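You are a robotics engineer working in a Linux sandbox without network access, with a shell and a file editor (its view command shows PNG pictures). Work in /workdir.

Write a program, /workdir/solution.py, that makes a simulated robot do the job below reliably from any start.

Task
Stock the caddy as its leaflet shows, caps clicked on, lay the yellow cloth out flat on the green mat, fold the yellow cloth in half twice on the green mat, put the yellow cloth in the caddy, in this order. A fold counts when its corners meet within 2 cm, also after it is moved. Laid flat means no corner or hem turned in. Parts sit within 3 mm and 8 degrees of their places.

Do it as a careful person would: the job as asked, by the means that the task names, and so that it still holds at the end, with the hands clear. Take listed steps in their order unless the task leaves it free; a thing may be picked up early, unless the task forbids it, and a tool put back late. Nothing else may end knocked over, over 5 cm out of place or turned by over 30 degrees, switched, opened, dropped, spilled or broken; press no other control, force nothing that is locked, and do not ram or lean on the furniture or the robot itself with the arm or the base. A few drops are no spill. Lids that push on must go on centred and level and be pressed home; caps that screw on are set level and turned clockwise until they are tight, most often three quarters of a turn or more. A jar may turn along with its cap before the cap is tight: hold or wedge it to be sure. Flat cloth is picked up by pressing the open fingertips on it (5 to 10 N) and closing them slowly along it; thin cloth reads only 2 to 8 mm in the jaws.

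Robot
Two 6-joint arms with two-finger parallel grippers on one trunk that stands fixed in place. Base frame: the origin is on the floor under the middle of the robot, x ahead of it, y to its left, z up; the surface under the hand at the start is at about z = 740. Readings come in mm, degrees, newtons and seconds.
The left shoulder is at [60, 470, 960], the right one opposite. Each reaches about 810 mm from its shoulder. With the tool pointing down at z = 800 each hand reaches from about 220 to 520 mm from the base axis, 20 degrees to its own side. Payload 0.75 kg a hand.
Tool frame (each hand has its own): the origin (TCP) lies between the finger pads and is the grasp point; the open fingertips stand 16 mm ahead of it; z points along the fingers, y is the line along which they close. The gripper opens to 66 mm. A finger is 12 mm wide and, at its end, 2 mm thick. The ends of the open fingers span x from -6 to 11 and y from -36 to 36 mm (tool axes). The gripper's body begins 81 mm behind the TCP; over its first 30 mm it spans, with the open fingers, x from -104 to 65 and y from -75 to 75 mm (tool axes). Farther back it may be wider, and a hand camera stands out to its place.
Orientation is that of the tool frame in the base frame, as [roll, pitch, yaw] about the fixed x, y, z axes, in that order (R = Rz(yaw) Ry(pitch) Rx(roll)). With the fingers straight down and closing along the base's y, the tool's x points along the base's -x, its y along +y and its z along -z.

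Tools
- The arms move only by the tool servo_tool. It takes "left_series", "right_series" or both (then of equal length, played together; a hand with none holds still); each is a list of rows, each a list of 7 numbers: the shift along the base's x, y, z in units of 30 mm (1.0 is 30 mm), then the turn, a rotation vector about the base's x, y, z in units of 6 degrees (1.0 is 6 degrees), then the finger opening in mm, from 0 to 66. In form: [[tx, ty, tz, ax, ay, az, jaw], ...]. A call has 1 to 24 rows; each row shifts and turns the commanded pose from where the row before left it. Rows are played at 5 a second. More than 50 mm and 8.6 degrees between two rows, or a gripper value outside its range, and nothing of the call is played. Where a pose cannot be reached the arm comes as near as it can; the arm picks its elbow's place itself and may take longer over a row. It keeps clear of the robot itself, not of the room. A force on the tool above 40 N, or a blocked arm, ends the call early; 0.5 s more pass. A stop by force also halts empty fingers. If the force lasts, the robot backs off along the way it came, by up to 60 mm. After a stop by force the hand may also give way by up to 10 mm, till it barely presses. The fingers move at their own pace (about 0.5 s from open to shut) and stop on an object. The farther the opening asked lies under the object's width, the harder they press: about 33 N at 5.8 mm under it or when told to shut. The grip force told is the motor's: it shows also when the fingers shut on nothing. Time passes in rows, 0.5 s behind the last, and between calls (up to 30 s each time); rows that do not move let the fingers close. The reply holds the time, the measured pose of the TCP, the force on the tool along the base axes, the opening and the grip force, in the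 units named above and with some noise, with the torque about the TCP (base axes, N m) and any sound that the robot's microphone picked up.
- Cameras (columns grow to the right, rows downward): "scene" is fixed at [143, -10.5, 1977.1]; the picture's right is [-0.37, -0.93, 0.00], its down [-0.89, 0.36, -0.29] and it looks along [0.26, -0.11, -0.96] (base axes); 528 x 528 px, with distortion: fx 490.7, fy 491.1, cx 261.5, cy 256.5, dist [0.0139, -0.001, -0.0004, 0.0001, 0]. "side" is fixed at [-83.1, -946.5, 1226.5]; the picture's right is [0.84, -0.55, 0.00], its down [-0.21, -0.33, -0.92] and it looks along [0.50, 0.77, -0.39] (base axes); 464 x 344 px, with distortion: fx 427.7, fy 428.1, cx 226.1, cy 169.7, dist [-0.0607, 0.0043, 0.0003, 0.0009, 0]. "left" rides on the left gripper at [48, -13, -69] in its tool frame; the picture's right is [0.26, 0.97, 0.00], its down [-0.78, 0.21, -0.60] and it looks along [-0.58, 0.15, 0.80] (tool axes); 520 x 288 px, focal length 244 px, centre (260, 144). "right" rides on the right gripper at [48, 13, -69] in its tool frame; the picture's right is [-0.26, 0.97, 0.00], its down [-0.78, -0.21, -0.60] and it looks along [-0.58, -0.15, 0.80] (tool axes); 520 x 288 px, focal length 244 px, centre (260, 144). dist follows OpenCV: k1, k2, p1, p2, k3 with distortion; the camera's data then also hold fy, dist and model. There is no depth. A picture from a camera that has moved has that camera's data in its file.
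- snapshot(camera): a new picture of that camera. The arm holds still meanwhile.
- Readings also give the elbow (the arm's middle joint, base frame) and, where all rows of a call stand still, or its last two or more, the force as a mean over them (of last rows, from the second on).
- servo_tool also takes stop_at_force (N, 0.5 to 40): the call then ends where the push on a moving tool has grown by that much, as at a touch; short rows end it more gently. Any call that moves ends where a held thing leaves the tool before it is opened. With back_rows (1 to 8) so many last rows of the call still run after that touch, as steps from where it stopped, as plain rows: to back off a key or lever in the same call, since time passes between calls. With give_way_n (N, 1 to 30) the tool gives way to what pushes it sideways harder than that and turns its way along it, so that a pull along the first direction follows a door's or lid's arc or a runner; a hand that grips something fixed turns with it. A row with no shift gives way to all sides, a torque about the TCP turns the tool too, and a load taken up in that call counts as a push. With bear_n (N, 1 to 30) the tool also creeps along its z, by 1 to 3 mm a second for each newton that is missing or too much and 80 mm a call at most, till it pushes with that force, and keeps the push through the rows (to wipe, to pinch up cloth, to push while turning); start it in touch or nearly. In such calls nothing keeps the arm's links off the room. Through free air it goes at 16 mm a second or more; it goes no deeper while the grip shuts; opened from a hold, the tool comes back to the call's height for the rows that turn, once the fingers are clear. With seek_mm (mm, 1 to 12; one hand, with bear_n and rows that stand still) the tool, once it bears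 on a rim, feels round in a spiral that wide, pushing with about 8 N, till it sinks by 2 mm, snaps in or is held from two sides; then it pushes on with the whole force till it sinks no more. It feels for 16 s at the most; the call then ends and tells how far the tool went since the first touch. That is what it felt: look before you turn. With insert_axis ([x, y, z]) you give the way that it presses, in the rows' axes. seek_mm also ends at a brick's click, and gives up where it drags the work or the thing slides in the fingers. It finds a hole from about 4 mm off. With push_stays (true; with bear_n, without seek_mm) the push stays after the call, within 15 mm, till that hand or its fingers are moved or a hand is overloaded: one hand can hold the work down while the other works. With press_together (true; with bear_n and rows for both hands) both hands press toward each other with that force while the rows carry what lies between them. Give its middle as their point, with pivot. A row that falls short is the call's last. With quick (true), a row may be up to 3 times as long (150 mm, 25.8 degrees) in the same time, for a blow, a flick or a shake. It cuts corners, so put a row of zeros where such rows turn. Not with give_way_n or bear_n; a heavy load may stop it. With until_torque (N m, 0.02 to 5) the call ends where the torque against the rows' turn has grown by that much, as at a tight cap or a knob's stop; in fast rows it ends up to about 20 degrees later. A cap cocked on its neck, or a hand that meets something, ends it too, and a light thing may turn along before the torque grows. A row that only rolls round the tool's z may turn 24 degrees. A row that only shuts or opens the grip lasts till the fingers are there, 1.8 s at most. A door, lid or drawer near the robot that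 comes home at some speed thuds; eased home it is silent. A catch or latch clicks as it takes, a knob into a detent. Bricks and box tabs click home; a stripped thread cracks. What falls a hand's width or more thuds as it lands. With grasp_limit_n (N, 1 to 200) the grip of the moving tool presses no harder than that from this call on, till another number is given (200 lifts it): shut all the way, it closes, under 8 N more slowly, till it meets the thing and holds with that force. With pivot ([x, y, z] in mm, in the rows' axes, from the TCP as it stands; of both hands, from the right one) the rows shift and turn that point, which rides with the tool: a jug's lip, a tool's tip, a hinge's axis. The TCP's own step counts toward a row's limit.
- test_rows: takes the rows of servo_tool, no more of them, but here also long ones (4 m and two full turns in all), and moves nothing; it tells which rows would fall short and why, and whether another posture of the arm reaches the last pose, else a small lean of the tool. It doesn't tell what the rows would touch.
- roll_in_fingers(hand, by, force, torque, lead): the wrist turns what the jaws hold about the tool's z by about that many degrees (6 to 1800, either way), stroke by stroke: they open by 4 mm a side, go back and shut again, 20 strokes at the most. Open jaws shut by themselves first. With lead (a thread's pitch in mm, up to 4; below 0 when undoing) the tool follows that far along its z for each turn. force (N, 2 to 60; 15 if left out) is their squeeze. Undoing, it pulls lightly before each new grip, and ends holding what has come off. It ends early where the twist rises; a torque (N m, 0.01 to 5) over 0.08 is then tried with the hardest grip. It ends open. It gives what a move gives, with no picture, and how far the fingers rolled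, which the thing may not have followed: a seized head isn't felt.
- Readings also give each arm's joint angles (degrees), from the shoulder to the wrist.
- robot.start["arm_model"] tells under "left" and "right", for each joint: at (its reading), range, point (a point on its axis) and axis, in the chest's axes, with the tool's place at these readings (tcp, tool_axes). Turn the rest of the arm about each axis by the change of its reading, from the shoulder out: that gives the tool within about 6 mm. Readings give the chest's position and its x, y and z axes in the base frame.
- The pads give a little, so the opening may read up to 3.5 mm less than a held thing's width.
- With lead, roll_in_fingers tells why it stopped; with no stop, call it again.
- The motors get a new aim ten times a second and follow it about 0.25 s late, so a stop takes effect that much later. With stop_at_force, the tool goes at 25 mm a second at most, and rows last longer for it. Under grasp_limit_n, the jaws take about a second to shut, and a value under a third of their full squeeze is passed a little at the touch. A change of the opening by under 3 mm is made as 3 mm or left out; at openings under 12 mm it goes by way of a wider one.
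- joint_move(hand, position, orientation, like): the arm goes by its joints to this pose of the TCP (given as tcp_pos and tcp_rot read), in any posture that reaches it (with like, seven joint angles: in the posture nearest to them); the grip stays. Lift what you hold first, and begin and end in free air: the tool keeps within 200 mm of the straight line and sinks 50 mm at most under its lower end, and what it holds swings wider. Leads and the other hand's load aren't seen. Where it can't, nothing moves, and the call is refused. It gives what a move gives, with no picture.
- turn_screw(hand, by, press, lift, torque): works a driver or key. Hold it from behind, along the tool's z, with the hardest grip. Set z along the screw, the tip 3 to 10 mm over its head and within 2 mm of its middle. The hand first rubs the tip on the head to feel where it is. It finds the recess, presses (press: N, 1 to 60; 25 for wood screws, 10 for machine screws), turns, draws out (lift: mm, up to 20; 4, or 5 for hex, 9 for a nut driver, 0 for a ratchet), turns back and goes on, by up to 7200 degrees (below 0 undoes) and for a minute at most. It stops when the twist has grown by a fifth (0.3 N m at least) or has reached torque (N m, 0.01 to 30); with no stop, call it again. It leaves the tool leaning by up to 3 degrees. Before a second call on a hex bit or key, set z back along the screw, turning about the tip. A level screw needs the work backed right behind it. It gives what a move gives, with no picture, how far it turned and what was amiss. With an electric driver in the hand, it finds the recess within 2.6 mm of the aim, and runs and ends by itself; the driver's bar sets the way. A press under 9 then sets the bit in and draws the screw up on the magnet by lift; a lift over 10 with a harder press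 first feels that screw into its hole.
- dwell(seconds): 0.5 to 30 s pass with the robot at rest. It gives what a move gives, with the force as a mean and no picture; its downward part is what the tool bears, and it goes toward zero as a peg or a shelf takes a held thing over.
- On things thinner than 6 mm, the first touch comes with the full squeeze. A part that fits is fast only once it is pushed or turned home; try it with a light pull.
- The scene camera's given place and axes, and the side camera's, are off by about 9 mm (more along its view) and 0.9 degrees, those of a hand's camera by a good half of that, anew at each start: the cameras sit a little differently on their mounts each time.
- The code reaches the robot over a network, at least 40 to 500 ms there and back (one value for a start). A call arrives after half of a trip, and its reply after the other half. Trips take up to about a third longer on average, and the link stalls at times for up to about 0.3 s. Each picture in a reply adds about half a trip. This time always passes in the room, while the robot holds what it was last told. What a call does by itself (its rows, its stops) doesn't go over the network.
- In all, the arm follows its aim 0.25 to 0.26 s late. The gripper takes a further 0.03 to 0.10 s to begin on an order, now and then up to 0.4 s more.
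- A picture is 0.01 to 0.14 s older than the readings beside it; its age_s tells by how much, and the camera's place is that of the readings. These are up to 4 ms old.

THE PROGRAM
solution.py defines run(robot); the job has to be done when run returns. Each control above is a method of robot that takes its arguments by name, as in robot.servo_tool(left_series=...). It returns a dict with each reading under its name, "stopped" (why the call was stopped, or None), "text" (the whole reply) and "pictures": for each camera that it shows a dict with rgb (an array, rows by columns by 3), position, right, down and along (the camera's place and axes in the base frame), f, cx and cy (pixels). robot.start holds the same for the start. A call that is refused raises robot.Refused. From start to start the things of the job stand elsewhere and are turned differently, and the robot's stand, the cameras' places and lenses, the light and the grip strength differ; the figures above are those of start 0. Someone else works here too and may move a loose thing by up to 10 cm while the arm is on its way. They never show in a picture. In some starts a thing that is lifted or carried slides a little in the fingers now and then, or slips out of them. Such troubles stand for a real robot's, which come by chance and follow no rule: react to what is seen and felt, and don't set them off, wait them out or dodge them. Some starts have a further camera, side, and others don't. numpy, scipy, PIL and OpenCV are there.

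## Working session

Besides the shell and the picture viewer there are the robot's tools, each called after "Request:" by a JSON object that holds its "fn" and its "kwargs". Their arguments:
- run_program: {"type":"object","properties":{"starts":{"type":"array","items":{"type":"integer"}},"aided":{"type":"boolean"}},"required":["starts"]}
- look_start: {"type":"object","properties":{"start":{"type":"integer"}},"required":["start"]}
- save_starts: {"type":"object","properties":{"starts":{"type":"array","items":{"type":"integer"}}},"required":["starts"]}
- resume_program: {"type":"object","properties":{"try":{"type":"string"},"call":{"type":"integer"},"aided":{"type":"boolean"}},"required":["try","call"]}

Start 0 reads:
time: 0.0
left_tcp_pos: [285.4, 41.1, 1072.6]
left_tcp_rot: [179.2, -0.4, 179.7]
left_contact_force: [-0.4, 1.1, 0.0]
left_ft_torque: [-0.03, -0.02, 0.01]
left_gripper_width: 66.0
left_grasp_force: 0.0
left_joint angles: [62.3, 29.3, 0.0, 45.2, 0.0, 106.5, 62.0]
left_elbow: [152.1, 293.8, 1192.0]
right_tcp_pos: [383.5, -309.2, 993.1]
right_tcp_rot: [-179.7, -0.6, -179.7]
right_contact_force: [0.0, 0.1, 0.5]
right_ft_torque: [0.01, 0.01, 0.01]
right_gripper_width: 66.0
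right_grasp_force: 0.1
right_joint angles: [26.4, 2.1, 0.0, 100.4, 0.0, 78.2, 26.1]
right_elbow: [123.1, -438.8, 1258.0]
chest position: [0.1, 0.1, 960.0]
chest axes: [[1.0, 0.0004, 0.0], [-0.0004, 1.0, 0.0], [0.0, 0.0, 1.0]]
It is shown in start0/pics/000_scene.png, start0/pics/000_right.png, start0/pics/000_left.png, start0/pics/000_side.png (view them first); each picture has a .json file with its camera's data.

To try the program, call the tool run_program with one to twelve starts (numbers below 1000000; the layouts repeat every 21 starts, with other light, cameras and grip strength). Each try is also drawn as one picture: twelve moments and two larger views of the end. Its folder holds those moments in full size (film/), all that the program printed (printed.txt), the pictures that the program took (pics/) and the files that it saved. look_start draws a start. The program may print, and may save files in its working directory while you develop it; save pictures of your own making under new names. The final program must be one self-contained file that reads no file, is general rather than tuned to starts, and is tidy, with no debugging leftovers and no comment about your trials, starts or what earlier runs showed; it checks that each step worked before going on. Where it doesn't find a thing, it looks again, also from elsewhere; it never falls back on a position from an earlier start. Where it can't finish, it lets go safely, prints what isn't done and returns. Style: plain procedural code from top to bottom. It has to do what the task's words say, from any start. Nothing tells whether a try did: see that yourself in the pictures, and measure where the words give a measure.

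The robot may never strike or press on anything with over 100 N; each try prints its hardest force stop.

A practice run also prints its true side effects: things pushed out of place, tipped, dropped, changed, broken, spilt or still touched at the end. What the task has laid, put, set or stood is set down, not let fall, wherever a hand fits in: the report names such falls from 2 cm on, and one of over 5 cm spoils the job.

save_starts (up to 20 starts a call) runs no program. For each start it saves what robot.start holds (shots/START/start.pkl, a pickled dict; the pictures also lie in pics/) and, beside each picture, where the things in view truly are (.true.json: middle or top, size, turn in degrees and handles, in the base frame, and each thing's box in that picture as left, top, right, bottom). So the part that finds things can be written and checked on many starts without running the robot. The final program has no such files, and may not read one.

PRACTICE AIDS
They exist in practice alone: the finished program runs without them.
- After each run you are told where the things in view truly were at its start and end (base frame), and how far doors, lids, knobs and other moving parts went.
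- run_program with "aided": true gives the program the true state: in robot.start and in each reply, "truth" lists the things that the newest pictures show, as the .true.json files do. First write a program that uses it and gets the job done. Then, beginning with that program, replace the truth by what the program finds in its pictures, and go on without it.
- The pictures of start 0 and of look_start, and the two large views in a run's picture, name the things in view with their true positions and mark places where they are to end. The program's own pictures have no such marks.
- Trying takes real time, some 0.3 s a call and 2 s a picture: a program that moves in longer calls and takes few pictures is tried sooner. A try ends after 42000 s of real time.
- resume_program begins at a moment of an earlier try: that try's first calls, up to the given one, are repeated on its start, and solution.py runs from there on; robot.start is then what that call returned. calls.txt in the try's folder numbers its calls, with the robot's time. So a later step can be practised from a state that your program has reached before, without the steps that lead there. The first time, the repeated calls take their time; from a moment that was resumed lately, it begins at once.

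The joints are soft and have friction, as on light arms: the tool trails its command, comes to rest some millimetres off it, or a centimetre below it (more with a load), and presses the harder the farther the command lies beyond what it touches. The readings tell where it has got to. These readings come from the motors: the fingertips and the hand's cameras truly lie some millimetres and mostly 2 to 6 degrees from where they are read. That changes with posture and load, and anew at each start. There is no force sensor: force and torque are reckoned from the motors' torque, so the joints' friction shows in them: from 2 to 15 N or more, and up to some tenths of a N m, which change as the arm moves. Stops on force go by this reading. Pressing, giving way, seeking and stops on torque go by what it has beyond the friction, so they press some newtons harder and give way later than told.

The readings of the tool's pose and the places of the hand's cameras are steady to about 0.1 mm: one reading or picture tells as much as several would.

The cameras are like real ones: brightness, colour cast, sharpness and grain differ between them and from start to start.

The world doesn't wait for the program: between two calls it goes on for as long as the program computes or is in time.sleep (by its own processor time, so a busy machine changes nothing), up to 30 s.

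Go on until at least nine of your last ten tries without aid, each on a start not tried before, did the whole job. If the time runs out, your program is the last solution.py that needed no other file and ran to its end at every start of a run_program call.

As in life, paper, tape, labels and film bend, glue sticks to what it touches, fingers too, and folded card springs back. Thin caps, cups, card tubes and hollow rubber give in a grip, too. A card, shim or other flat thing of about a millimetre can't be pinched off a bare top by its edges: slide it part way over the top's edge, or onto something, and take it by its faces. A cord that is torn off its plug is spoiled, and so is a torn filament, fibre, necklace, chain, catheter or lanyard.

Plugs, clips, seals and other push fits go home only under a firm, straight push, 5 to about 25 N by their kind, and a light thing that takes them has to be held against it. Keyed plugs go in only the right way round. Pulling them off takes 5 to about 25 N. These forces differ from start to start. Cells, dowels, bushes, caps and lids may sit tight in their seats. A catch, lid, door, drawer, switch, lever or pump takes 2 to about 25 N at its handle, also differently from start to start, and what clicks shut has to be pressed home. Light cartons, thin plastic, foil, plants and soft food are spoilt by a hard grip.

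```bash
cd /workdir; ls -laR . | head -50; cat start0/pics/*.json; nproc; free -g; python3 -c "import cv2, numpy, scipy; print(cv2.__version__, numpy.__version__, scipy.__version__)"; pip list 2>/dev/null
```

```text
.:
total 16
drwxr-xr-x  4 agent agent 4096 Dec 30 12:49 .
drwxr-xr-x 22 root  root  4096 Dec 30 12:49 ..
drwxr-xr-x  2 agent agent 4096 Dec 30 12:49 pics
drwxr-xr-x  3 agent agent 4096 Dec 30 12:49 start0

./pics:
total 8
drwxr-xr-x 2 agent agent 4096 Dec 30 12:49 .
drwxr-xr-x 4 agent agent 4096 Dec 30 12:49 ..

./start0:
total 12
drwxr-xr-x 3 agent agent 4096 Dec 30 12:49 .
drwxr-xr-x 4 agent agent 4096 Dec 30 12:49 ..
drwxr-xr-x 2 agent agent 4096 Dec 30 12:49 pics

./start0/pics:
total 1112
drwxr-xr-x 2 agent agent   4096 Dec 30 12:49 .
drwxr-xr-x 3 agent agent   4096 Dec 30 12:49 ..
-rw-r--r-- 1 agent agent    195 Jan  1  1970 000_left.json
-rw-r--r-- 1 agent agent 202664 Jan  1  1970 000_left.png
-rw-r--r-- 1 agent agent    197 Jan  1  1970 000_right.json
-rw-r--r-- 1 agent agent 236448 Jan  1  1970 000_right.png
-rw-r--r-- 1 agent agent    274 Jan  1  1970 000_scene.json
-rw-r--r-- 1 agent agent 378495 Jan  1  1970 000_scene.png
-rw-r--r-- 1 agent agent    274 Jan  1  1970 000_side.json
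-rw-r--r-- 1 agent agent 288746 Jan  1  1970 000_side.png
{"position": [238.0, 27.7, 1142.2], "right": [-0.2513, 0.9678, 0.0169], "down": [0.7824, 0.1929, 0.5922], "along": [0.5699, 0.1619, -0.8056], "f": 244.3, "cx": 260.0, "cy": 144.0, "age_s": 0.121}{"position": [335.7, -296.6, 1063.1], "right": [0.2517, 0.9678, -0.0083], "down": [0.7844, -0.199, 0.5875], "along": [0.5669, -0.1543, -0.8092], "f": 244.3, "cx": 260.0, "cy": 144.0, "age_s": 0.12}{"position": [143.0, -10.5, 1977.1], "right": [-0.372, -0.9282, 0.0], "down": [-0.8897, 0.3566, -0.2851], "along": [0.2646, -0.1061, -0.9585], "f": 490.7, "cx": 261.5, "cy": 256.5, "fy": 491.1, "dist": [0.0139, -0.001, -0.0004, 0.0001, 0], "model": "radial", "age_s": 0.098}{"position": [-83.1, -946.5, 1226.5], "right": [0.8377, -0.5462, 0.0], "down": [-0.2135, -0.3275, -0.9204], "along": [0.5027, 0.771, -0.3909], "f": 427.7, "cx": 226.1, "cy": 169.7, "fy": 428.1, "dist": [-0.0607, 0.0043, 0.0003, 0.0009, 0], "model": "radial", "age_s": 0.097}2
               total        used        free      shared  buff/cache   available
Mem:               3           0           3           0           0           3
Swap:              0           0           0
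4.12.0 2.3.5 1.16.1
```

View /workdir/start0/pics/000_scene.png

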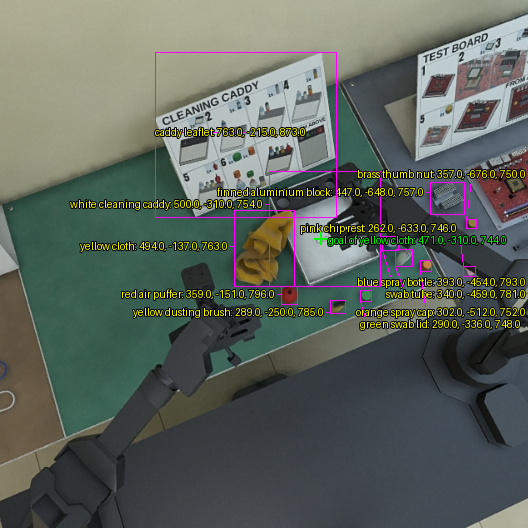

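View /workdir/start0/pics/000_right.png

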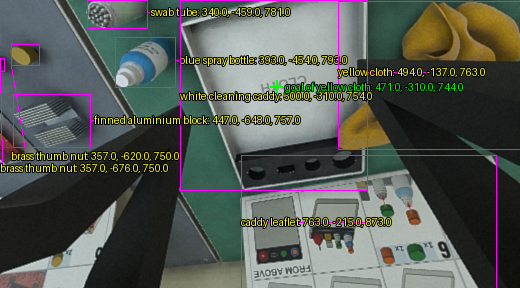

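View /workdir/start0/pics/000_left.png

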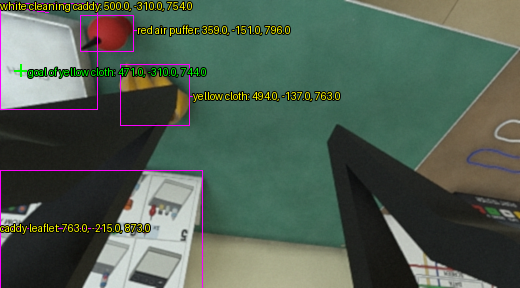

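View /workdir/start0/pics/000_side.png

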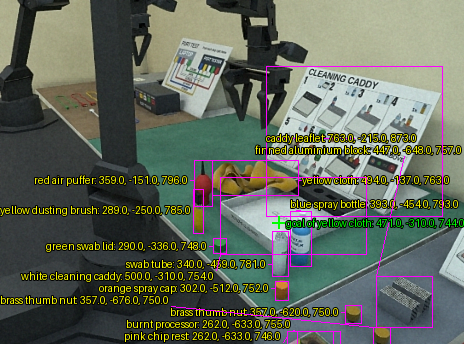

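Request:
{"fn": "save_starts", "kwargs": {"starts": [0,1,2,3,4,5,6,7,8,9,10,11,12,13,14,15,16,17,18,19]}}

```text
shots/0: start.pkl, pics/000_scene.true.json, pics/000_right.true.json, pics/000_left.true.json, pics/000_side.true.json
shots/1: start.pkl, pics/000_scene.true.json, pics/000_right.true.json, pics/000_left.true.json, pics/000_side.true.json
shots/2: start.pkl, pics/000_scene.true.json, pics/000_right.true.json, pics/000_left.true.json, pics/000_side.true.json
shots/3: start.pkl, pics/000_scene.true.json, pics/000_right.true.json, pics/000_left.true.json, pics/000_side.true.json
shots/4: start.pkl, pics/000_scene.true.json, pics/000_right.true.json, pics/000_left.true.json, pics/000_side.true.json
shots/5: start.pkl, pics/000_scene.true.json, pics/000_right.true.json, pics/000_left.true.json, pics/000_side.true.json
shots/6: start.pkl, pics/000_scene.true.json, pics/000_right.true.json, pics/000_left.true.json, pics/000_side.true.json
shots/7: start.pkl, pics/000_scene.true.json, pics/000_right.true.json, pics/000_left.true.json, pics/000_side.true.json
shots/8: start.pkl, pics/000_scene.true.json, pics/000_right.true.json, pics/000_left.true.json, pics/000_side.true.json
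shots/9: start.pkl, pics/000_scene.true.json, pics/000_right.true.json, pics/000_left.true.json, pics/000_side.true.json
shots/10: start.pkl, pics/000_scene.true.json, pics/000_right.true.json, pics/000_left.true.json, pics/000_side.true.json
shots/11: start.pkl, pics/000_scene.true.json, pics/000_right.true.json, pics/000_left.true.json, pics/000_side.true.json
shots/12: start.pkl, pics/000_scene.true.json, pics/000_right.true.json, pics/000_left.true.json, pics/000_side.true.json
shots/13: start.pkl, pics/000_scene.true.json, pics/000_right.true.json, pics/000_left.true.json, pics/000_side.true.json
shots/14: start.pkl, pics/000_scene.true.json, pics/000_right.true.json, pics/000_left.true.json, pics/000_side.true.json
shots/15: start.pkl, pics/000_scene.true.json, pics/000_right.true.json, pics/000_left.true.json, pics/000_side.true.json
shots/16: start.pkl, pics/000_scene.true.json, pics/000_right.true.json, pics/000_left.true.json, pics/000_side.true.json
shots/17: start.pkl, pics/000_scene.true.json, pics/000_right.true.json, pics/000_left.true.json, pics/000_side.true.json
shots/18: start.pkl, pics/000_scene.true.json, pics/000_right.true.json, pics/000_left.true.json, pics/000_side.true.json
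shots/19: start.pkl, pics/000_scene.true.json, pics/000_right.true.json, pics/000_left.true.json, pics/000_side.true.json
```

```bash
cd /workdir; ls -la . shots shots/0 shots/0/pics; cat shots/0/pics/000_scene.true.json; python3 -c "
import pickle,pprint
d=pickle.load(open('shots/0/start.pkl','rb'))
for k,v in d.items():
    if k=='pictures':
        for c,p in v.items(): print(c,{a:(b if a!='rgb' else b.shape) for a,b in p.items()})
    else: print(k,':',v)
"
```

```text
.:
total 20
drwxr-xr-x  5 agent agent 4096 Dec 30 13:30 .
drwxr-xr-x 22 root  root  4096 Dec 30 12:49 ..
drwxr-xr-x  2 agent agent 4096 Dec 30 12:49 pics
drwxr-xr-x 22 agent agent 4096 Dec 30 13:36 shots
drwxr-xr-x  3 agent agent 4096 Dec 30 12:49 start0

shots:
total 88
drwxr-xr-x 22 agent agent 4096 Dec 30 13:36 .
drwxr-xr-x  5 agent agent 4096 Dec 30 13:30 ..
drwxr-xr-x  3 agent agent 4096 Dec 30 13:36 0
drwxr-xr-x  3 agent agent 4096 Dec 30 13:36 1
drwxr-xr-x  3 agent agent 4096 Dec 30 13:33 10
drwxr-xr-x  3 agent agent 4096 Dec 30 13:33 11
drwxr-xr-x  3 agent agent 4096 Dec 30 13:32 12
drwxr-xr-x  3 agent agent 4096 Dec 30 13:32 13
drwxr-xr-x  3 agent agent 4096 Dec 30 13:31 14
drwxr-xr-x  3 agent agent 4096 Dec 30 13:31 15
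drwxr-xr-x  3 agent agent 4096 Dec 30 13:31 16
drwxr-xr-x  3 agent agent 4096 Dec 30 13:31 17
drwxr-xr-x  3 agent agent 4096 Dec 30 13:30 18
drwxr-xr-x  3 agent agent 4096 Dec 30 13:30 19
drwxr-xr-x  3 agent agent 4096 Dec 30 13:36 2
drwxr-xr-x  3 agent agent 4096 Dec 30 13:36 3
drwxr-xr-x  3 agent agent 4096 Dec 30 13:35 4
drwxr-xr-x  3 agent agent 4096 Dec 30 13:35 5
drwxr-xr-x  3 agent agent 4096 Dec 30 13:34 6
drwxr-xr-x  3 agent agent 4096 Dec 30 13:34 7
drwxr-xr-x  3 agent agent 4096 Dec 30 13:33 8
drwxr-xr-x  3 agent agent 4096 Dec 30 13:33 9

shots/0:
total 2180
drwxr-xr-x  3 agent agent    4096 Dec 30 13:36 .
drwxr-xr-x 22 agent agent    4096 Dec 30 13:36 ..
drwxr-xr-x  2 agent agent    4096 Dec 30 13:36 pics
-rw-r--r--  1 agent agent 2219012 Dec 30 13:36 start.pkl

shots/0/pics:
total 1108
drwxr-xr-x 2 agent agent   4096 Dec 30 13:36 .
drwxr-xr-x 3 agent agent   4096 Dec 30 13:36 ..
-rw-r--r-- 1 agent agent    195 Jan  1  1970 000_left.json
-rw-r--r-- 1 agent agent 203066 Jan  1  1970 000_left.png
-rw-r--r-- 1 agent agent   2539 Jan  1  1970 000_left.true.json
-rw-r--r-- 1 agent agent    197 Jan  1  1970 000_right.json
-rw-r--r-- 1 agent agent 228490 Jan  1  1970 000_right.png
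-rw-r--r-- 1 agent agent   2643 Jan  1  1970 000_right.true.json
-rw-r--r-- 1 agent agent    274 Jan  1  1970 000_scene.json
-rw-r--r-- 1 agent agent 373205 Jan  1  1970 000_scene.png
-rw-r--r-- 1 agent agent   2781 Jan  1  1970 000_scene.true.json
-rw-r--r-- 1 agent agent    274 Jan  1  1970 000_side.json
-rw-r--r-- 1 agent agent 280741 Jan  1  1970 000_side.png
-rw-r--r-- 1 agent agent   2839 Jan  1  1970 000_side.true.json
{"time_s": 0.0, "things": [{"name": "blue spray bottle", "centre": [393.0, -454.0, 793.0], "size": [34.0, 34.0, 106.0], "yaw": -93.0, "tilt": 0, "foot_top_z": [740.0, 846.0], "box": [382, 236, 398, 250]}, {"name": "swab tube", "centre": [340.0, -459.0, 781.0], "size": [24.0, 24.0, 83.0], "yaw": 42.0, "tilt": 0, "foot_top_z": [740.0, 823.0], "box": [395, 249, 412, 266]}, {"name": "yellow dusting brush", "centre": [289.0, -250.0, 785.0], "size": [27.0, 14.0, 90.0], "yaw": -97.0, "tilt": 0, "foot_top_z": [740.0, 830.0], "box": [330, 300, 345, 313]}, {"name": "red air puffer", "centre": [359.0, -151.0, 796.0], "size": [42.0, 42.0, 112.0], "yaw": -36.0, "tilt": 0, "foot_top_z": [740.0, 852.0], "box": [281, 286, 297, 304]}, {"name": "orange spray cap", "centre": [302.0, -512.0, 752.0], "size": [22.0, 22.0, 24.0], "yaw": -149.0, "tilt": 0, "foot_top_z": [740.0, 764.0], "box": [420, 260, 431, 271]}, {"name": "green swab lid", "centre": [290.0, -336.0, 748.0], "size": [26.0, 26.0, 16.0], "yaw": -67.0, "tilt": 0, "foot_top_z": [740.0, 756.0], "box": [360, 290, 371, 301]}, {"name": "yellow cloth", "centre": [494.0, -137.0, 763.0], "corners": [[408.0, -142.0, 764.0], [570.0, -246.0, 767.0], [572.0, -219.0, 768.0], [463.0, -47.0, 748.0]], "top_z": 806.0, "own_corners": [[464.0, -95.0, 741.0], [408.0, -142.0, 764.0], [572.0, -219.0, 768.0], [532.0, -92.0, 741.0]],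 "lies_open": 0.22, "box": [234, 210, 294, 286]}, {"name": "green mat", "top": [575.0, -34.0, 740.0], "size": [997.0, 633.0], "yaw": -90.0}, {"name": "caddy", "top": [471.0, -310.0, 744.0], "size": [194.0, 202.0], "yaw": -90.0}, {"name": "white cleaning caddy", "centre": [500.0, -310.0, 754.0], "size": [200.0, 266.0, 28.0], "yaw": -90.0, "tilt": 0, "foot_top_z": [740.0, 768.0], "box": [269, 171, 380, 286]}, {"name": "brass thumb nut", "centre": [357.0, -620.0, 750.0], "size": [22.0, 22.0, 21.0], "yaw": -90.0, "tilt": 0, "foot_top_z": [740.0, 761.0]}, {"name": "finned aluminium block", "centre": [447.0, -648.0, 757.0], "size": [58.0, 58.0, 34.0], "yaw": -86.0, "tilt": 0, "foot_top_z": [740.0, 774.0], "box": [430, 182, 464, 214]}, {"name": "burnt processor", "centre": [262.0, -633.0, 755.0], "size": [38.0, 38.0, 4.0], "yaw": -90.0, "tilt": 0, "foot_top_z": [753.0, 757.0]}, {"name": "caddy leaflet", "centre": [763.0, -215.0, 873.0], "size": [420.0, 193.0, 265.0], "yaw": -88.0, "tilt": 0, "foot_top_z": [740.0, 1005.0], "box": [155, 52, 336, 217]}, {"name": "pink chip rest", "centre": [262.0, -633.0, 746.0], "size": [56.0, 56.0, 13.0], "yaw": -90.0, "tilt": 0, "foot_top_z": [740.0, 753.0], "box": [463, 266, 475, 276]}, {"name": "brass thumb nut", "centre": [357.0, -676.0, 750.0], "size": [22.0, 22.0, 21.0], "yaw": -90.0, "tilt": 0, "foot_top_z": [740.0, 761.0], "box": [466, 219, 476, 228]}]}stopped : None
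text : time: 0.0
left_tcp_pos: [285.4, 41.1, 1072.6]
left_tcp_rot: [179.2, -0.4, 179.7]
left_contact_force: [-0.4, 1.1, 0.0]
left_ft_torque: [-0.03, -0.02, 0.01]
left_gripper_width: 66.0
left_grasp_force: 0.0
left_joint angles: [62.3, 29.3, 0.0, 45.2, 0.0, 106.5, 62.0]
left_elbow: [152.1, 293.8, 1192.0]
right_tcp_pos: [383.5, -309.2, 993.1]
right_tcp_rot: [-179.7, -0.6, -179.7]
right_contact_force: [0.0, 0.1, 0.5]
right_ft_torque: [0.01, 0.01, 0.01]
right_gripper_width: 66.0
right_grasp_force: 0.1
right_joint angles: [26.4, 2.1, 0.0, 100.4, 0.0, 78.2, 26.1]
right_elbow: [123.1, -438.8, 1258.0]
chest position: [0.1, 0.1, 960.0]
chest axes: [[1.0, 0.0004, 0.0], [-0.0004, 1.0, 0.0], [0.0, 0.0, 1.0]]
time : 0.0
left_tcp_pos : [285.4, 41.1, 1072.6]
left_tcp_rot : [179.2, -0.4, 179.7]
left_contact_force : [-0.4, 1.1, 0.0]
left_ft_torque : [-0.03, -0.02, 0.01]
left_gripper_width : 66.0
left_grasp_force : 0.0
left_joint angles : [62.3, 29.3, 0.0, 45.2, 0.0, 106.5, 62.0]
left_elbow : [152.1, 293.8, 1192.0]
right_tcp_pos : [383.5, -309.2, 993.1]
right_tcp_rot : [-179.7, -0.6, -179.7]
right_contact_force : [0.0, 0.1, 0.5]
right_ft_torque : [0.01, 0.01, 0.01]
right_gripper_width : 66.0
right_grasp_force : 0.1
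right_joint angles : [26.4, 2.1, 0.0, 100.4, 0.0, 78.2, 26.1]
right_elbow : [123.1, -438.8, 1258.0]
chest position : [0.1, 0.1, 960.0]
chest axes : [[1.0, 0.0004, 0.0], [-0.0004, 1.0, 0.0], [0.0, 0.0, 1.0]]
scene {'position': array([ 143. ,  -10.5, 1977.1]), 'right': array([-0.372 , -0.9282,  0.    ]), 'down': array([-0.8897,  0.3566, -0.2851]), 'along': array([ 0.2646, -0.1061, -0.9585]), 'f': 490.7, 'cx': 261.5, 'cy': 256.5, 'fy': 491.1, 'dist': array([ 0.0139, -0.001 , -0.0004,  0.0001,  0.    ]), 'model': 'radial', 'age_s': 0.098, 'rgb': (528, 528, 3)}
right {'position': array([ 335.7, -296.6, 1063.1]), 'right': array([ 0.2517,  0.9678, -0.0083]), 'down': array([ 0.7844, -0.199 ,  0.5875]), 'along': array([ 0.5669, -0.1543, -0.8092]), 'f': 244.3, 'cx': 260.0, 'cy': 144.0, 'age_s': 0.12, 'rgb': (288, 520, 3)}
left {'position': array([ 238. ,   27.7, 1142.2]), 'right': array([-0.2513,  0.9678,  0.0169]), 'down': array([0.7824, 0.1929, 0.5922]), 'along': array([ 0.5699,  0.1619, -0.8056]), 'f': 244.3, 'cx': 260.0, 'cy': 144.0, 'age_s': 0.121, 'rgb': (288, 520, 3)}
side {'position': array([ -83.1, -946.5, 1226.5]), 'right': array([ 0.8377, -0.5462,  0.    ]), 'down': array([-0.2135, -0.3275, -0.9204]), 'along': array([ 0.5027,  0.771 , -0.3909]), 'f': 427.7, 'cx': 226.1, 'cy': 169.7, 'fy': 428.1, 'dist': array([-0.0607,  0.0043,  0.0003,  0.0009,  0.    ]), 'model': 'radial', 'age_s': 0.097, 'rgb': (344, 464, 3)}
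arm_model : {'left': {'at': [62.28, 29.33, 0.0, 45.18, 0.03, 106.46, 61.96], 'range': [[-175.0, 175.0], [-104.0, 70.0], [0.0, 0.0], [2.0, 178.0], [-175.0, 175.0], [-105.0, 126.0], [-175.0, 175.0]], 'point': [[60.0, 470.0, -48.0], [60.0, 470.0, 0.0], [60.0, 470.0, 0.0], [152.5, 294.0, 232.4], [242.2, 123.3, 285.8], [287.0, 38.0, 312.5], [286.1, 39.6, 207.8]], 'axis': [[0.0, 0.0, -1.0], [0.8852, 0.4652, 0.0], [0.0, 0.0, 0.0], [0.8852, 0.4652, 0.0], [-0.4483, 0.8531, -0.2671], [0.8853, 0.4651, -0.0005], [0.0083, -0.0146, 0.9999]], 'slides': [False, False, False, False, False, False, False], 'tcp': [285.4, 41.0, 112.8], 'tool_axes': [[-1.0, 0.0048, 0.0076], [0.0049, 0.9999, 0.0146], [-0.0075, 0.0146, -0.9999]]}, 'right': {'at': [26.38, 2.12, 0.0, 100.37, 0.04, 78.24, 26.1], 'range': [[-175.0, 175.0], [-104.0, 70.0], [0.0, 0.0], [2.0, 178.0], [-175.0, 175.0], [-105.0, 126.0], [-175.0, 175.0]], 'point': [[60.0, -470.0, -48.1], [60.0, -470.0, 0.0], [60.0, -470.0, 0.0], [123.2, -438.6, 297.6], [298.2, -351.9, 254.4], [385.6, -308.5, 232.7], [384.4, -309.0, 128.0]], 'axis': [[0.0, 0.0, 1.0], [-0.4444, 0.8958, 0.0], [0.0, 0.0, 0.0], [-0.4444, 0.8958, 0.0], [0.8747, 0.4338, -0.2162], [-0.4442, 0.8959, 0.0006], [-0.0117, -0.0051, -0.9999]], 'slides': [False, False, False, False, False, False, False], 'tcp': [383.4, -309.5, 33.0], 'tool_axes': [[-0.9999, -0.004, 0.0109], [-0.0041, 1.0, -0.0051], [-0.0109, -0.0051, -0.9999]]}}
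```

```bash
cd /workdir; mkdir -p v; cat > mont.py <<'E'
import pickle,cv2,numpy as np,json
for a in range(0,20,4):
    ims=[]
    for s in range(a,a+4):
        d=pickle.load(open(f'shots/{s}/start.pkl','rb'))
        im=d['pictures']['scene']['rgb'][:,:,::-1].copy()
        im=cv2.resize(im,None,fx=1.5,fy=1.5,interpolation=cv2.INTER_CUBIC)
        cv2.putText(im,str(s),(10,30),0,1,(0,0,255),2)
        ims.append(im)
    cv2.imwrite(f'v/m{a}.jpg',np.vstack([np.hstack(ims[:2]),np.hstack(ims[2:])]))
for s in range(20):
    t=json.load(open(f'shots/{s}/pics/000_scene.true.json'))
    d=pickle.load(open(f'shots/{s}/start.pkl','rb'))
    print('--',s,list(d['pictures']),d['pictures']['scene']['position'],d['pictures']['scene']['rgb'].shape,d['left_tcp_pos'],d['right_tcp_pos'], d['chest position'])
    for th in t['things']:
        if any(k in th['name'] for k in ['spray','swab','brush','puffer','cloth','mat','caddy']):
            print('   ',th['name'],[int(x) for x in th.get('centre',th.get('top'))],th.get('size',''),th.get('yaw',''),th.get('lies_open',''))
E
python3 mont.py
```

```text
-- 0 ['scene', 'right', 'left', 'side'] [ 143.   -10.5 1977.1] (528, 528, 3) [285.4, 41.1, 1072.6] [383.5, -309.2, 993.1] [0.1, 0.1, 960.0]
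    blue spray bottle [393, -454, 793] [34.0, 34.0, 106.0] -93.0 
    swab tube [340, -459, 781] [24.0, 24.0, 83.0] 42.0 
    yellow dusting brush [289, -250, 785] [27.0, 14.0, 90.0] -97.0 
    red air puffer [359, -151, 796] [42.0, 42.0, 112.0] -36.0 
    orange spray cap [302, -512, 752] [22.0, 22.0, 24.0] -149.0 
    green swab lid [290, -336, 748] [26.0, 26.0, 16.0] -67.0 
    yellow cloth [494, -137, 763]   0.22
    green mat [575, -34, 740] [997.0, 633.0] -90.0 
    caddy [471, -310, 744] [194.0, 202.0] -90.0 
    white cleaning caddy [500, -310, 754] [200.0, 266.0, 28.0] -90.0 
    caddy leaflet [763, -215, 873] [420.0, 193.0, 265.0] -88.0 
-- 1 ['scene', 'right', 'left', 'side'] [  -8.7 -214.9 2262.4] (528, 528, 3) [341.5, 86.3, 1002.4] [355.1, -219.6, 1058.7] [0.1, -0.0, 960.0]
    blue spray bottle [412, -444, 793] [34.0, 34.0, 106.0] 9.0 
    swab tube [510, -413, 781] [24.0, 24.0, 83.0] 136.0 
    yellow dusting brush [323, -205, 785] [27.0, 14.0, 90.0] -73.0 
    red air puffer [404, 41, 796] [42.0, 42.0, 112.0] -85.0 
    orange spray cap [329, -28, 752] [22.0, 22.0, 24.0] -75.0 
    green swab lid [328, -149, 748] [26.0, 26.0, 16.0] 165.0 
    yellow cloth [509, -32, 756]   0.27
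    green mat [574, 16, 740] [997.0, 633.0] -90.0 
    caddy [471, -260, 744] [194.0, 202.0] -90.0 
    white cleaning caddy [500, -260, 754] [200.0, 266.0, 28.0] -90.0 
-- 2 ['scene', 'right', 'left', 'side'] [ 773.5  -66.6 1978.7] (528, 528, 3) [264.9, 115.7, 1080.5] [272.8, -93.3, 1056.8] [-0.1, -0.2, 959.9]
    blue spray bottle [427, 68, 793] [34.0, 34.0, 106.0] 163.0 
    swab tube [472, -370, 781] [24.0, 24.0, 83.0] -32.0 
    yellow dusting brush [280, -174, 785] [27.0, 14.0, 90.0] -78.0 
    red air puffer [368, -4, 796] [42.0, 42.0, 112.0] 71.0 
    orange spray cap [292, -382, 752] [22.0, 22.0, 24.0] -180.0 
    green swab lid [316, -304, 748] [26.0, 26.0, 16.0] 39.0 
    yellow cloth [538, 10, 758]   0.24
    green mat [574, 65, 740] [997.0, 633.0] -90.0 
    caddy [471, -210, 744] [194.0, 202.0] -90.0 
    white cleaning caddy [500, -210, 754] [200.0, 266.0, 28.0] -90.0 
-- 3 ['scene', 'right', 'left', 'side'] [ 584.6  -80.6 2015.2] (528, 528, 3) [315.4, 160.0, 1066.7] [330.1, -124.3, 1011.1] [-0.1, 0.0, 960.0]
    blue spray bottle [374, -201, 793] [34.0, 34.0, 106.0] 73.0 
    swab tube [353, -400, 781] [24.0, 24.0, 83.0] -75.0 
    yellow dusting brush [367, -288, 785] [27.0, 14.0, 90.0] -96.0 
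    red air puffer [504, -71, 796] [42.0, 42.0, 112.0] 70.0 
    orange spray cap [372, 80, 752] [22.0, 22.0, 24.0] 139.0 
    green swab lid [482, -410, 748] [26.0, 26.0, 16.0] -130.0 
    yellow cloth [565, 8, 758]   0.27
    green mat [624, 15, 740] [997.0, 633.0] -90.0 
    caddy [521, -260, 744] [194.0, 202.0] -90.0 
    white cleaning caddy [550, -260, 754] [200.0, 266.0, 28.0] -90.0 
-- 4 ['scene', 'right', 'left', 'side'] [ 725.1  -64.8 1993.5] (528, 528, 3) [324.1, 139.5, 1014.1] [319.3, -150.4, 1026.7] [0.0, -0.1, 959.9]
    blue spray bottle [310, -376, 793] [34.0, 34.0, 106.0] -63.0 
    swab tube [397, -416, 781] [24.0, 24.0, 83.0] -2.0 
    yellow dusting brush [303, -288, 785] [27.0, 14.0, 90.0] -66.0 
    red air puffer [411, -2, 796] [42.0, 42.0, 112.0] -20.0 
    orange spray cap [307, -137, 752] [22.0, 22.0, 24.0] -124.0 
    green swab lid [477, -122, 748] [26.0, 26.0, 16.0] -169.0 
    yellow cloth [511, -10, 758]   0.24
    green mat [574, 15, 740] [997.0, 633.0] -90.0 
    caddy [471, -260, 744] [194.0, 202.0] -90.0 
    white cleaning caddy [500, -260, 754] [200.0, 266.0, 28.0] -90.0 
-- 5 ['scene', 'right', 'left', 'side'] [  67.4 -119.1 1946. ] (528, 528, 3) [268.5, 106.7, 1064.5] [336.2, -102.8, 1011.1] [-0.1, -0.0, 960.1]
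    blue spray bottle [294, 38, 793] [34.0, 34.0, 106.0] -24.0 
    swab tube [456, -414, 781] [24.0, 24.0, 83.0] 94.0 
    yellow dusting brush [314, -206, 785] [27.0, 14.0, 90.0] -88.0 
    red air puffer [491, -79, 796] [42.0, 42.0, 112.0] 46.0 
    orange spray cap [314, -79, 752] [22.0, 22.0, 24.0] -86.0 
    green swab lid [362, -398, 748] [26.0, 26.0, 16.0] -97.0 
    yellow cloth [481, 24, 758]   0.28
    green mat [574, 15, 740] [997.0, 633.0] -90.0 
    caddy [471, -260, 744] [194.0, 202.0] -90.0 
    white cleaning caddy [500, -260, 754] [200.0, 266.0, 28.0] -90.0 
-- 6 ['scene', 'right', 'left', 'side'] [ -86.   183.6 2263.3] (528, 528, 3) [345.2, 69.0, 1001.7] [377.5, -176.8, 994.1] [0.1, -0.2, 960.2]
    blue spray bottle [288, -202, 793] [34.0, 34.0, 106.0] -95.0 
    swab tube [374, -412, 781] [24.0, 24.0, 83.0] -82.0 
    yellow dusting brush [292, -328, 785] [27.0, 14.0, 90.0] -67.0 
    red air puffer [394, -41, 796] [42.0, 42.0, 112.0] -152.0 
    orange spray cap [329, -424, 752] [22.0, 22.0, 24.0] -143.0 
    green swab lid [361, -104, 748] [26.0, 26.0, 16.0] 57.0 
    yellow cloth [506, 65, 756]   0.29
    green mat [574, 15, 740] [997.0, 633.0] -90.0 
    caddy [471, -260, 744] [194.0, 202.0] -90.0 
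    white cleaning caddy [500, -260, 754] [200.0, 266.0, 28.0] -90.0 
    caddy leaflet [764, -210, 873] [420.0, 193.0, 265.0] -95.0 
-- 7 ['scene', 'right', 'left', 'side'] [ 732.2  323.3 2320.3] (528, 528, 3) [283.1, 54.7, 1057.2] [313.7, -162.0, 1070.2] [0.1, 0.1, 960.1]
    blue spray bottle [301, -373, 793] [34.0, 34.0, 106.0] -42.0 
    swab tube [459, -466, 781] [24.0, 24.0, 83.0] 52.0 
    yellow dusting brush [287, -252, 785] [27.0, 14.0, 90.0] -85.0 
    red air puffer [358, 7, 796] [42.0, 42.0, 112.0] 175.0 
    orange spray cap [387, -417, 752] [22.0, 22.0, 24.0] 33.0 
    green swab lid [330, -227, 748] [26.0, 26.0, 16.0] -19.0 
    yellow cloth [488, 7, 757]   0.3
    green mat [574, 15, 740] [997.0, 633.0] -90.0 
    caddy [471, -260, 744] [194.0, 202.0] -90.0 
    white cleaning caddy [500, -260, 754] [200.0, 266.0, 28.0] -90.0 
-- 8 ['scene', 'right', 'left', 'side'] [ -30.6 -938.2 1187.6] (528, 528, 3) [345.6, 68.4, 1002.7] [337.1, -247.4, 1061.8] [-0.1, -0.1, 959.9]
    blue spray bottle [304, -392, 793] [34.0, 34.0, 106.0] -68.0 
    swab tube [377, -478, 781] [24.0, 24.0, 83.0] 148.0 
    yellow dusting brush [289, -313, 785] [27.0, 14.0, 90.0] -108.0 
    red air puffer [422, -72, 796] [42.0, 42.0, 112.0] 39.0 
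    orange spray cap [476, -424, 752] [22.0, 22.0, 24.0] -19.0 
    green swab lid [325, -156, 748] [26.0, 26.0, 16.0] -5.0 
    yellow cloth [438, 36, 756]   0.26
    green mat [574, 16, 740] [997.0, 633.0] -90.0 
    caddy [471, -260, 744] [194.0, 202.0] -90.0 
    white cleaning caddy [500, -260, 754] [200.0, 266.0, 28.0] -90.0 
-- 9 ['scene', 'right', 'left', 'side'] [ 379.8 -890.4 1557.2] (528, 528, 3) [322.6, 144.3, 999.0] [322.2, -144.5, 1045.1] [0.1, 0.1, 960.0]
    blue spray bottle [396, 22, 793] [34.0, 34.0, 106.0] 56.0 
    swab tube [385, -441, 781] [24.0, 24.0, 83.0] -100.0 
    yellow dusting brush [298, -294, 785] [27.0, 14.0, 90.0] -74.0 
    red air puffer [264, 6, 796] [42.0, 42.0, 112.0] 122.0 
    orange spray cap [295, -78, 752] [22.0, 22.0, 24.0] 175.0 
    green swab lid [300, -350, 748] [26.0, 26.0, 16.0] 98.0 
    yellow cloth [485, -70, 756]   0.28
    green mat [574, 15, 740] [997.0, 633.0] -90.0 
    caddy [471, -260, 744] [194.0, 202.0] -90.0 
    white cleaning caddy [500, -260, 754] [200.0, 266.0, 28.0] -90.0 
-- 10 ['scene', 'right', 'left', 'side'] [ -10.5 -126.9 2293.4] (528, 528, 3) [271.2, 99.3, 1069.0] [322.7, -143.6, 1061.9] [-0.0, 0.0, 960.0]
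    blue spray bottle [306, -173, 793] [34.0, 34.0, 106.0] -172.0 
    swab tube [393, -449, 781] [24.0, 24.0, 83.0] -26.0 
    yellow dusting brush [291, -296, 785] [27.0, 14.0, 90.0] -95.0 
    red air puffer [392, -38, 796] [42.0, 42.0, 112.0] 162.0 
    orange spray cap [290, 63, 752] [22.0, 22.0, 24.0] 79.0 
    green swab lid [281, -230, 748] [26.0, 26.0, 16.0] 47.0 
    yellow cloth [424, 20, 758]   0.26
    green mat [574, 15, 740] [997.0, 633.0] -90.0 
    caddy [471, -260, 744] [194.0, 202.0] -90.0 
    white cleaning caddy [500, -260, 754] [200.0, 266.0, 28.0] -90.0 
-- 11 ['scene', 'right', 'left', 'side'] [ 350.7 -133.  1956. ] (528, 528, 3) [390.4, 219.0, 1022.0] [284.1, -51.2, 1071.9] [-0.0, -0.1, 960.1]
    blue spray bottle [450, 74, 793] [34.0, 34.0, 106.0] 150.0 
    swab tube [314, -292, 781] [24.0, 24.0, 83.0] -127.0 
    yellow dusting brush [338, -154, 785] [27.0, 14.0, 90.0] -86.0 
    red air puffer [304, -84, 796] [42.0, 42.0, 112.0] 10.0 
    orange spray cap [395, -321, 752] [22.0, 22.0, 24.0] 42.0 
    green swab lid [393, -373, 748] [26.0, 26.0, 16.0] -87.0 
    yellow cloth [474, 16, 760]   0.26
    green mat [574, 115, 740] [997.0, 633.0] -90.0 
    caddy [471, -160, 744] [194.0, 202.0] -90.0 
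    white cleaning caddy [500, -160, 754] [200.0, 266.0, 28.0] -90.0 
-- 12 ['scene', 'right', 'left', 'side'] [ 501.4 -176.3 2331.7] (528, 528, 3) [380.5, 170.5, 987.2] [375.7, -180.7, 1005.0] [0.0, -0.1, 960.2]
    blue spray bottle [410, -90, 793] [34.0, 34.0, 106.0] 69.0 
    swab tube [346, -409, 781] [24.0, 24.0, 83.0] -90.0 
    yellow dusting brush [307, -273, 785] [27.0, 14.0, 90.0] -76.0 
    red air puffer [365, -24, 796] [42.0, 42.0, 112.0] -150.0 
    orange spray cap [503, -436, 752] [22.0, 22.0, 24.0] 130.0 
    green swab lid [315, -329, 748] [26.0, 26.0, 16.0] 45.0 
    yellow cloth [445, 11, 755]   0.32
    green mat [574, 15, 740] [997.0, 633.0] -90.0 
    caddy [471, -260, 744] [194.0, 202.0] -90.0 
    white cleaning caddy [500, -260, 754] [200.0, 266.0, 28.0] -90.0 
    caddy leaflet [769, -133, 873] [420.0, 193.0, 265.0] -89.0 
-- 13 ['scene', 'right', 'left', 'side'] [ 470.9 -454.1 2294.5] (528, 528, 3) [331.0, 122.2, 1027.8] [365.8, -200.9, 1009.8] [-0.1, 0.1, 960.1]
    blue spray bottle [504, 33, 793] [34.0, 34.0, 106.0] 24.0 
    swab tube [326, -223, 781] [24.0, 24.0, 83.0] 152.0 
    yellow dusting brush [424, -403, 785] [27.0, 14.0, 90.0] -61.0 
    red air puffer [382, -82, 796] [42.0, 42.0, 112.0] 68.0 
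    orange spray cap [317, -281, 752] [22.0, 22.0, 24.0] 93.0 
    green swab lid [374, -415, 748] [26.0, 26.0, 16.0] -58.0 
    yellow cloth [426, 8, 758]   0.27
    green mat [574, 15, 740] [997.0, 633.0] -90.0 
    caddy [471, -260, 744] [194.0, 202.0] -90.0 
    white cleaning caddy [500, -260, 754] [200.0, 266.0, 28.0] -90.0 
    caddy leaflet [753, -246, 873] [420.0, 193.0, 265.0] -90.0 
-- 14 ['scene', 'right', 'left', 'side'] [  50.5   22.  2256.3] (528, 528, 3) [330.6, 122.8, 1003.6] [374.0, -183.8, 998.5] [-0.0, -0.2, 960.0]
    blue spray bottle [425, 45, 793] [34.0, 34.0, 106.0] 40.0 
    swab tube [318, -75, 781] [24.0, 24.0, 83.0] 54.0 
    yellow dusting brush [323, -283, 785] [27.0, 14.0, 90.0] -76.0 
    red air puffer [293, 7, 796] [42.0, 42.0, 112.0] -171.0 
    orange spray cap [468, -402, 752] [22.0, 22.0, 24.0] -161.0 
    green swab lid [326, -382, 748] [26.0, 26.0, 16.0] -177.0 
    yellow cloth [555, -43, 755]   0.26
    green mat [574, 15, 740] [997.0, 633.0] -90.0 
    caddy [471, -260, 744] [194.0, 202.0] -90.0 
    white cleaning caddy [500, -260, 754] [200.0, 266.0, 28.0] -90.0 
    caddy leaflet [766, -248, 873] [420.0, 193.0, 265.0] -91.0 
-- 15 ['scene', 'right', 'left', 'side'] [ 774.    23.  1988.4] (528, 528, 3) [284.7, 47.3, 1072.4] [315.3, -159.1, 1047.4] [-0.1, 0.2, 959.9]
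    blue spray bottle [283, -411, 793] [34.0, 34.0, 106.0] 3.0 
    swab tube [311, -313, 781] [24.0, 24.0, 83.0] 9.0 
    yellow dusting brush [306, -249, 785] [27.0, 14.0, 90.0] -104.0 
    red air puffer [370, 14, 796] [42.0, 42.0, 112.0] -150.0 
    orange spray cap [453, -416, 752] [22.0, 22.0, 24.0] -160.0 
    green swab lid [318, -465, 748] [26.0, 26.0, 16.0] 35.0 
    yellow cloth [495, -28, 756]   0.27
    green mat [574, 15, 740] [997.0, 633.0] -90.0 
    caddy [471, -260, 744] [194.0, 202.0] -90.0 
    white cleaning caddy [500, -260, 754] [200.0, 266.0, 28.0] -90.0 
-- 16 ['scene', 'right', 'left', 'side'] [ -33.2  -18.8 2281.6] (528, 528, 3) [396.1, 230.3, 1010.3] [332.1, -117.8, 1035.6] [0.1, 0.1, 959.8]
    blue spray bottle [402, 65, 793] [34.0, 34.0, 106.0] -27.0 
    swab tube [342, -444, 781] [24.0, 24.0, 83.0] -171.0 
    yellow dusting brush [293, -222, 785] [27.0, 14.0, 90.0] -125.0 
    red air puffer [281, -431, 796] [42.0, 42.0, 112.0] -151.0 
    orange spray cap [311, -95, 752] [22.0, 22.0, 24.0] -60.0 
    green swab lid [319, -294, 748] [26.0, 26.0, 16.0] 33.0 
    yellow cloth [491, -20, 756]   0.28
    green mat [574, 15, 740] [997.0, 633.0] -90.0 
    caddy [471, -260, 744] [194.0, 202.0] -90.0 
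    white cleaning caddy [500, -260, 754] [200.0, 266.0, 28.0] -90.0 
-- 17 ['scene', 'right', 'left', 'side'] [ -138.9 -1087.8  1638.4] (528, 528, 3) [323.6, 141.3, 1013.9] [368.7, -195.0, 1037.6] [0.0, -0.1, 960.0]
    blue spray bottle [445, -95, 793] [34.0, 34.0, 106.0] 15.0 
    swab tube [306, -374, 781] [24.0, 24.0, 83.0] 36.0 
    yellow dusting brush [429, -389, 785] [27.0, 14.0, 90.0] -95.0 
    red air puffer [408, 40, 796] [42.0, 42.0, 112.0] 34.0 
    orange spray cap [317, -188, 752] [22.0, 22.0, 24.0] 177.0 
    green swab lid [311, -473, 748] [26.0, 26.0, 16.0] 26.0 
    yellow cloth [541, -8, 756]   0.27
    caddy [471, -260, 744] [194.0, 202.0] -90.0 
    white cleaning caddy [500, -260, 754] [200.0, 266.0, 28.0] -90.0 
    caddy leaflet [765, -225, 873] [420.0, 193.0, 265.0] -93.0 
-- 18 ['scene', 'right', 'left', 'side'] [ 120.1  185.1 1948.1] (528, 528, 3) [334.0, 113.4, 994.5] [352.9, -223.8, 1073.6] [0.0, 0.0, 960.0]
    blue spray bottle [466, -27, 793] [34.0, 34.0, 106.0] 22.0 
    swab tube [385, -476, 781] [24.0, 24.0, 83.0] -22.0 
    yellow dusting brush [287, -259, 785] [27.0, 14.0, 90.0] -76.0 
    red air puffer [412, -110, 796] [42.0, 42.0, 112.0] 126.0 
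    orange spray cap [299, -171, 752] [22.0, 22.0, 24.0] -25.0 
    green swab lid [335, -219, 748] [26.0, 26.0, 16.0] 173.0 
    yellow cloth [546, -69, 759]   0.24
    caddy [471, -310, 744] [194.0, 202.0] -90.0 
    white cleaning caddy [500, -310, 754] [200.0, 266.0, 28.0] -90.0 
-- 19 ['scene', 'right', 'left', 'side'] [ 393.7 -393.9 2324. ] (528, 528, 3) [271.5, 99.6, 1075.5] [358.8, -213.0, 1042.2] [0.0, 0.2, 960.1]
    blue spray bottle [319, -260, 793] [34.0, 34.0, 106.0] -83.0 
    swab tube [308, -487, 781] [24.0, 24.0, 83.0] 82.0 
    yellow dusting brush [403, -448, 785] [27.0, 14.0, 90.0] -121.0 
    red air puffer [345, -132, 796] [42.0, 42.0, 112.0] -47.0 
    orange spray cap [369, -31, 752] [22.0, 22.0, 24.0] 73.0 
    green swab lid [285, -395, 748] [26.0, 26.0, 16.0] 175.0 
    yellow cloth [522, -70, 758]   0.23
    green mat [574, -35, 740] [997.0, 633.0] -90.0 
    caddy [471, -310, 744] [194.0, 202.0] -90.0 
    white cleaning caddy [500, -310, 754] [200.0, 266.0, 28.0] -90.0 
```

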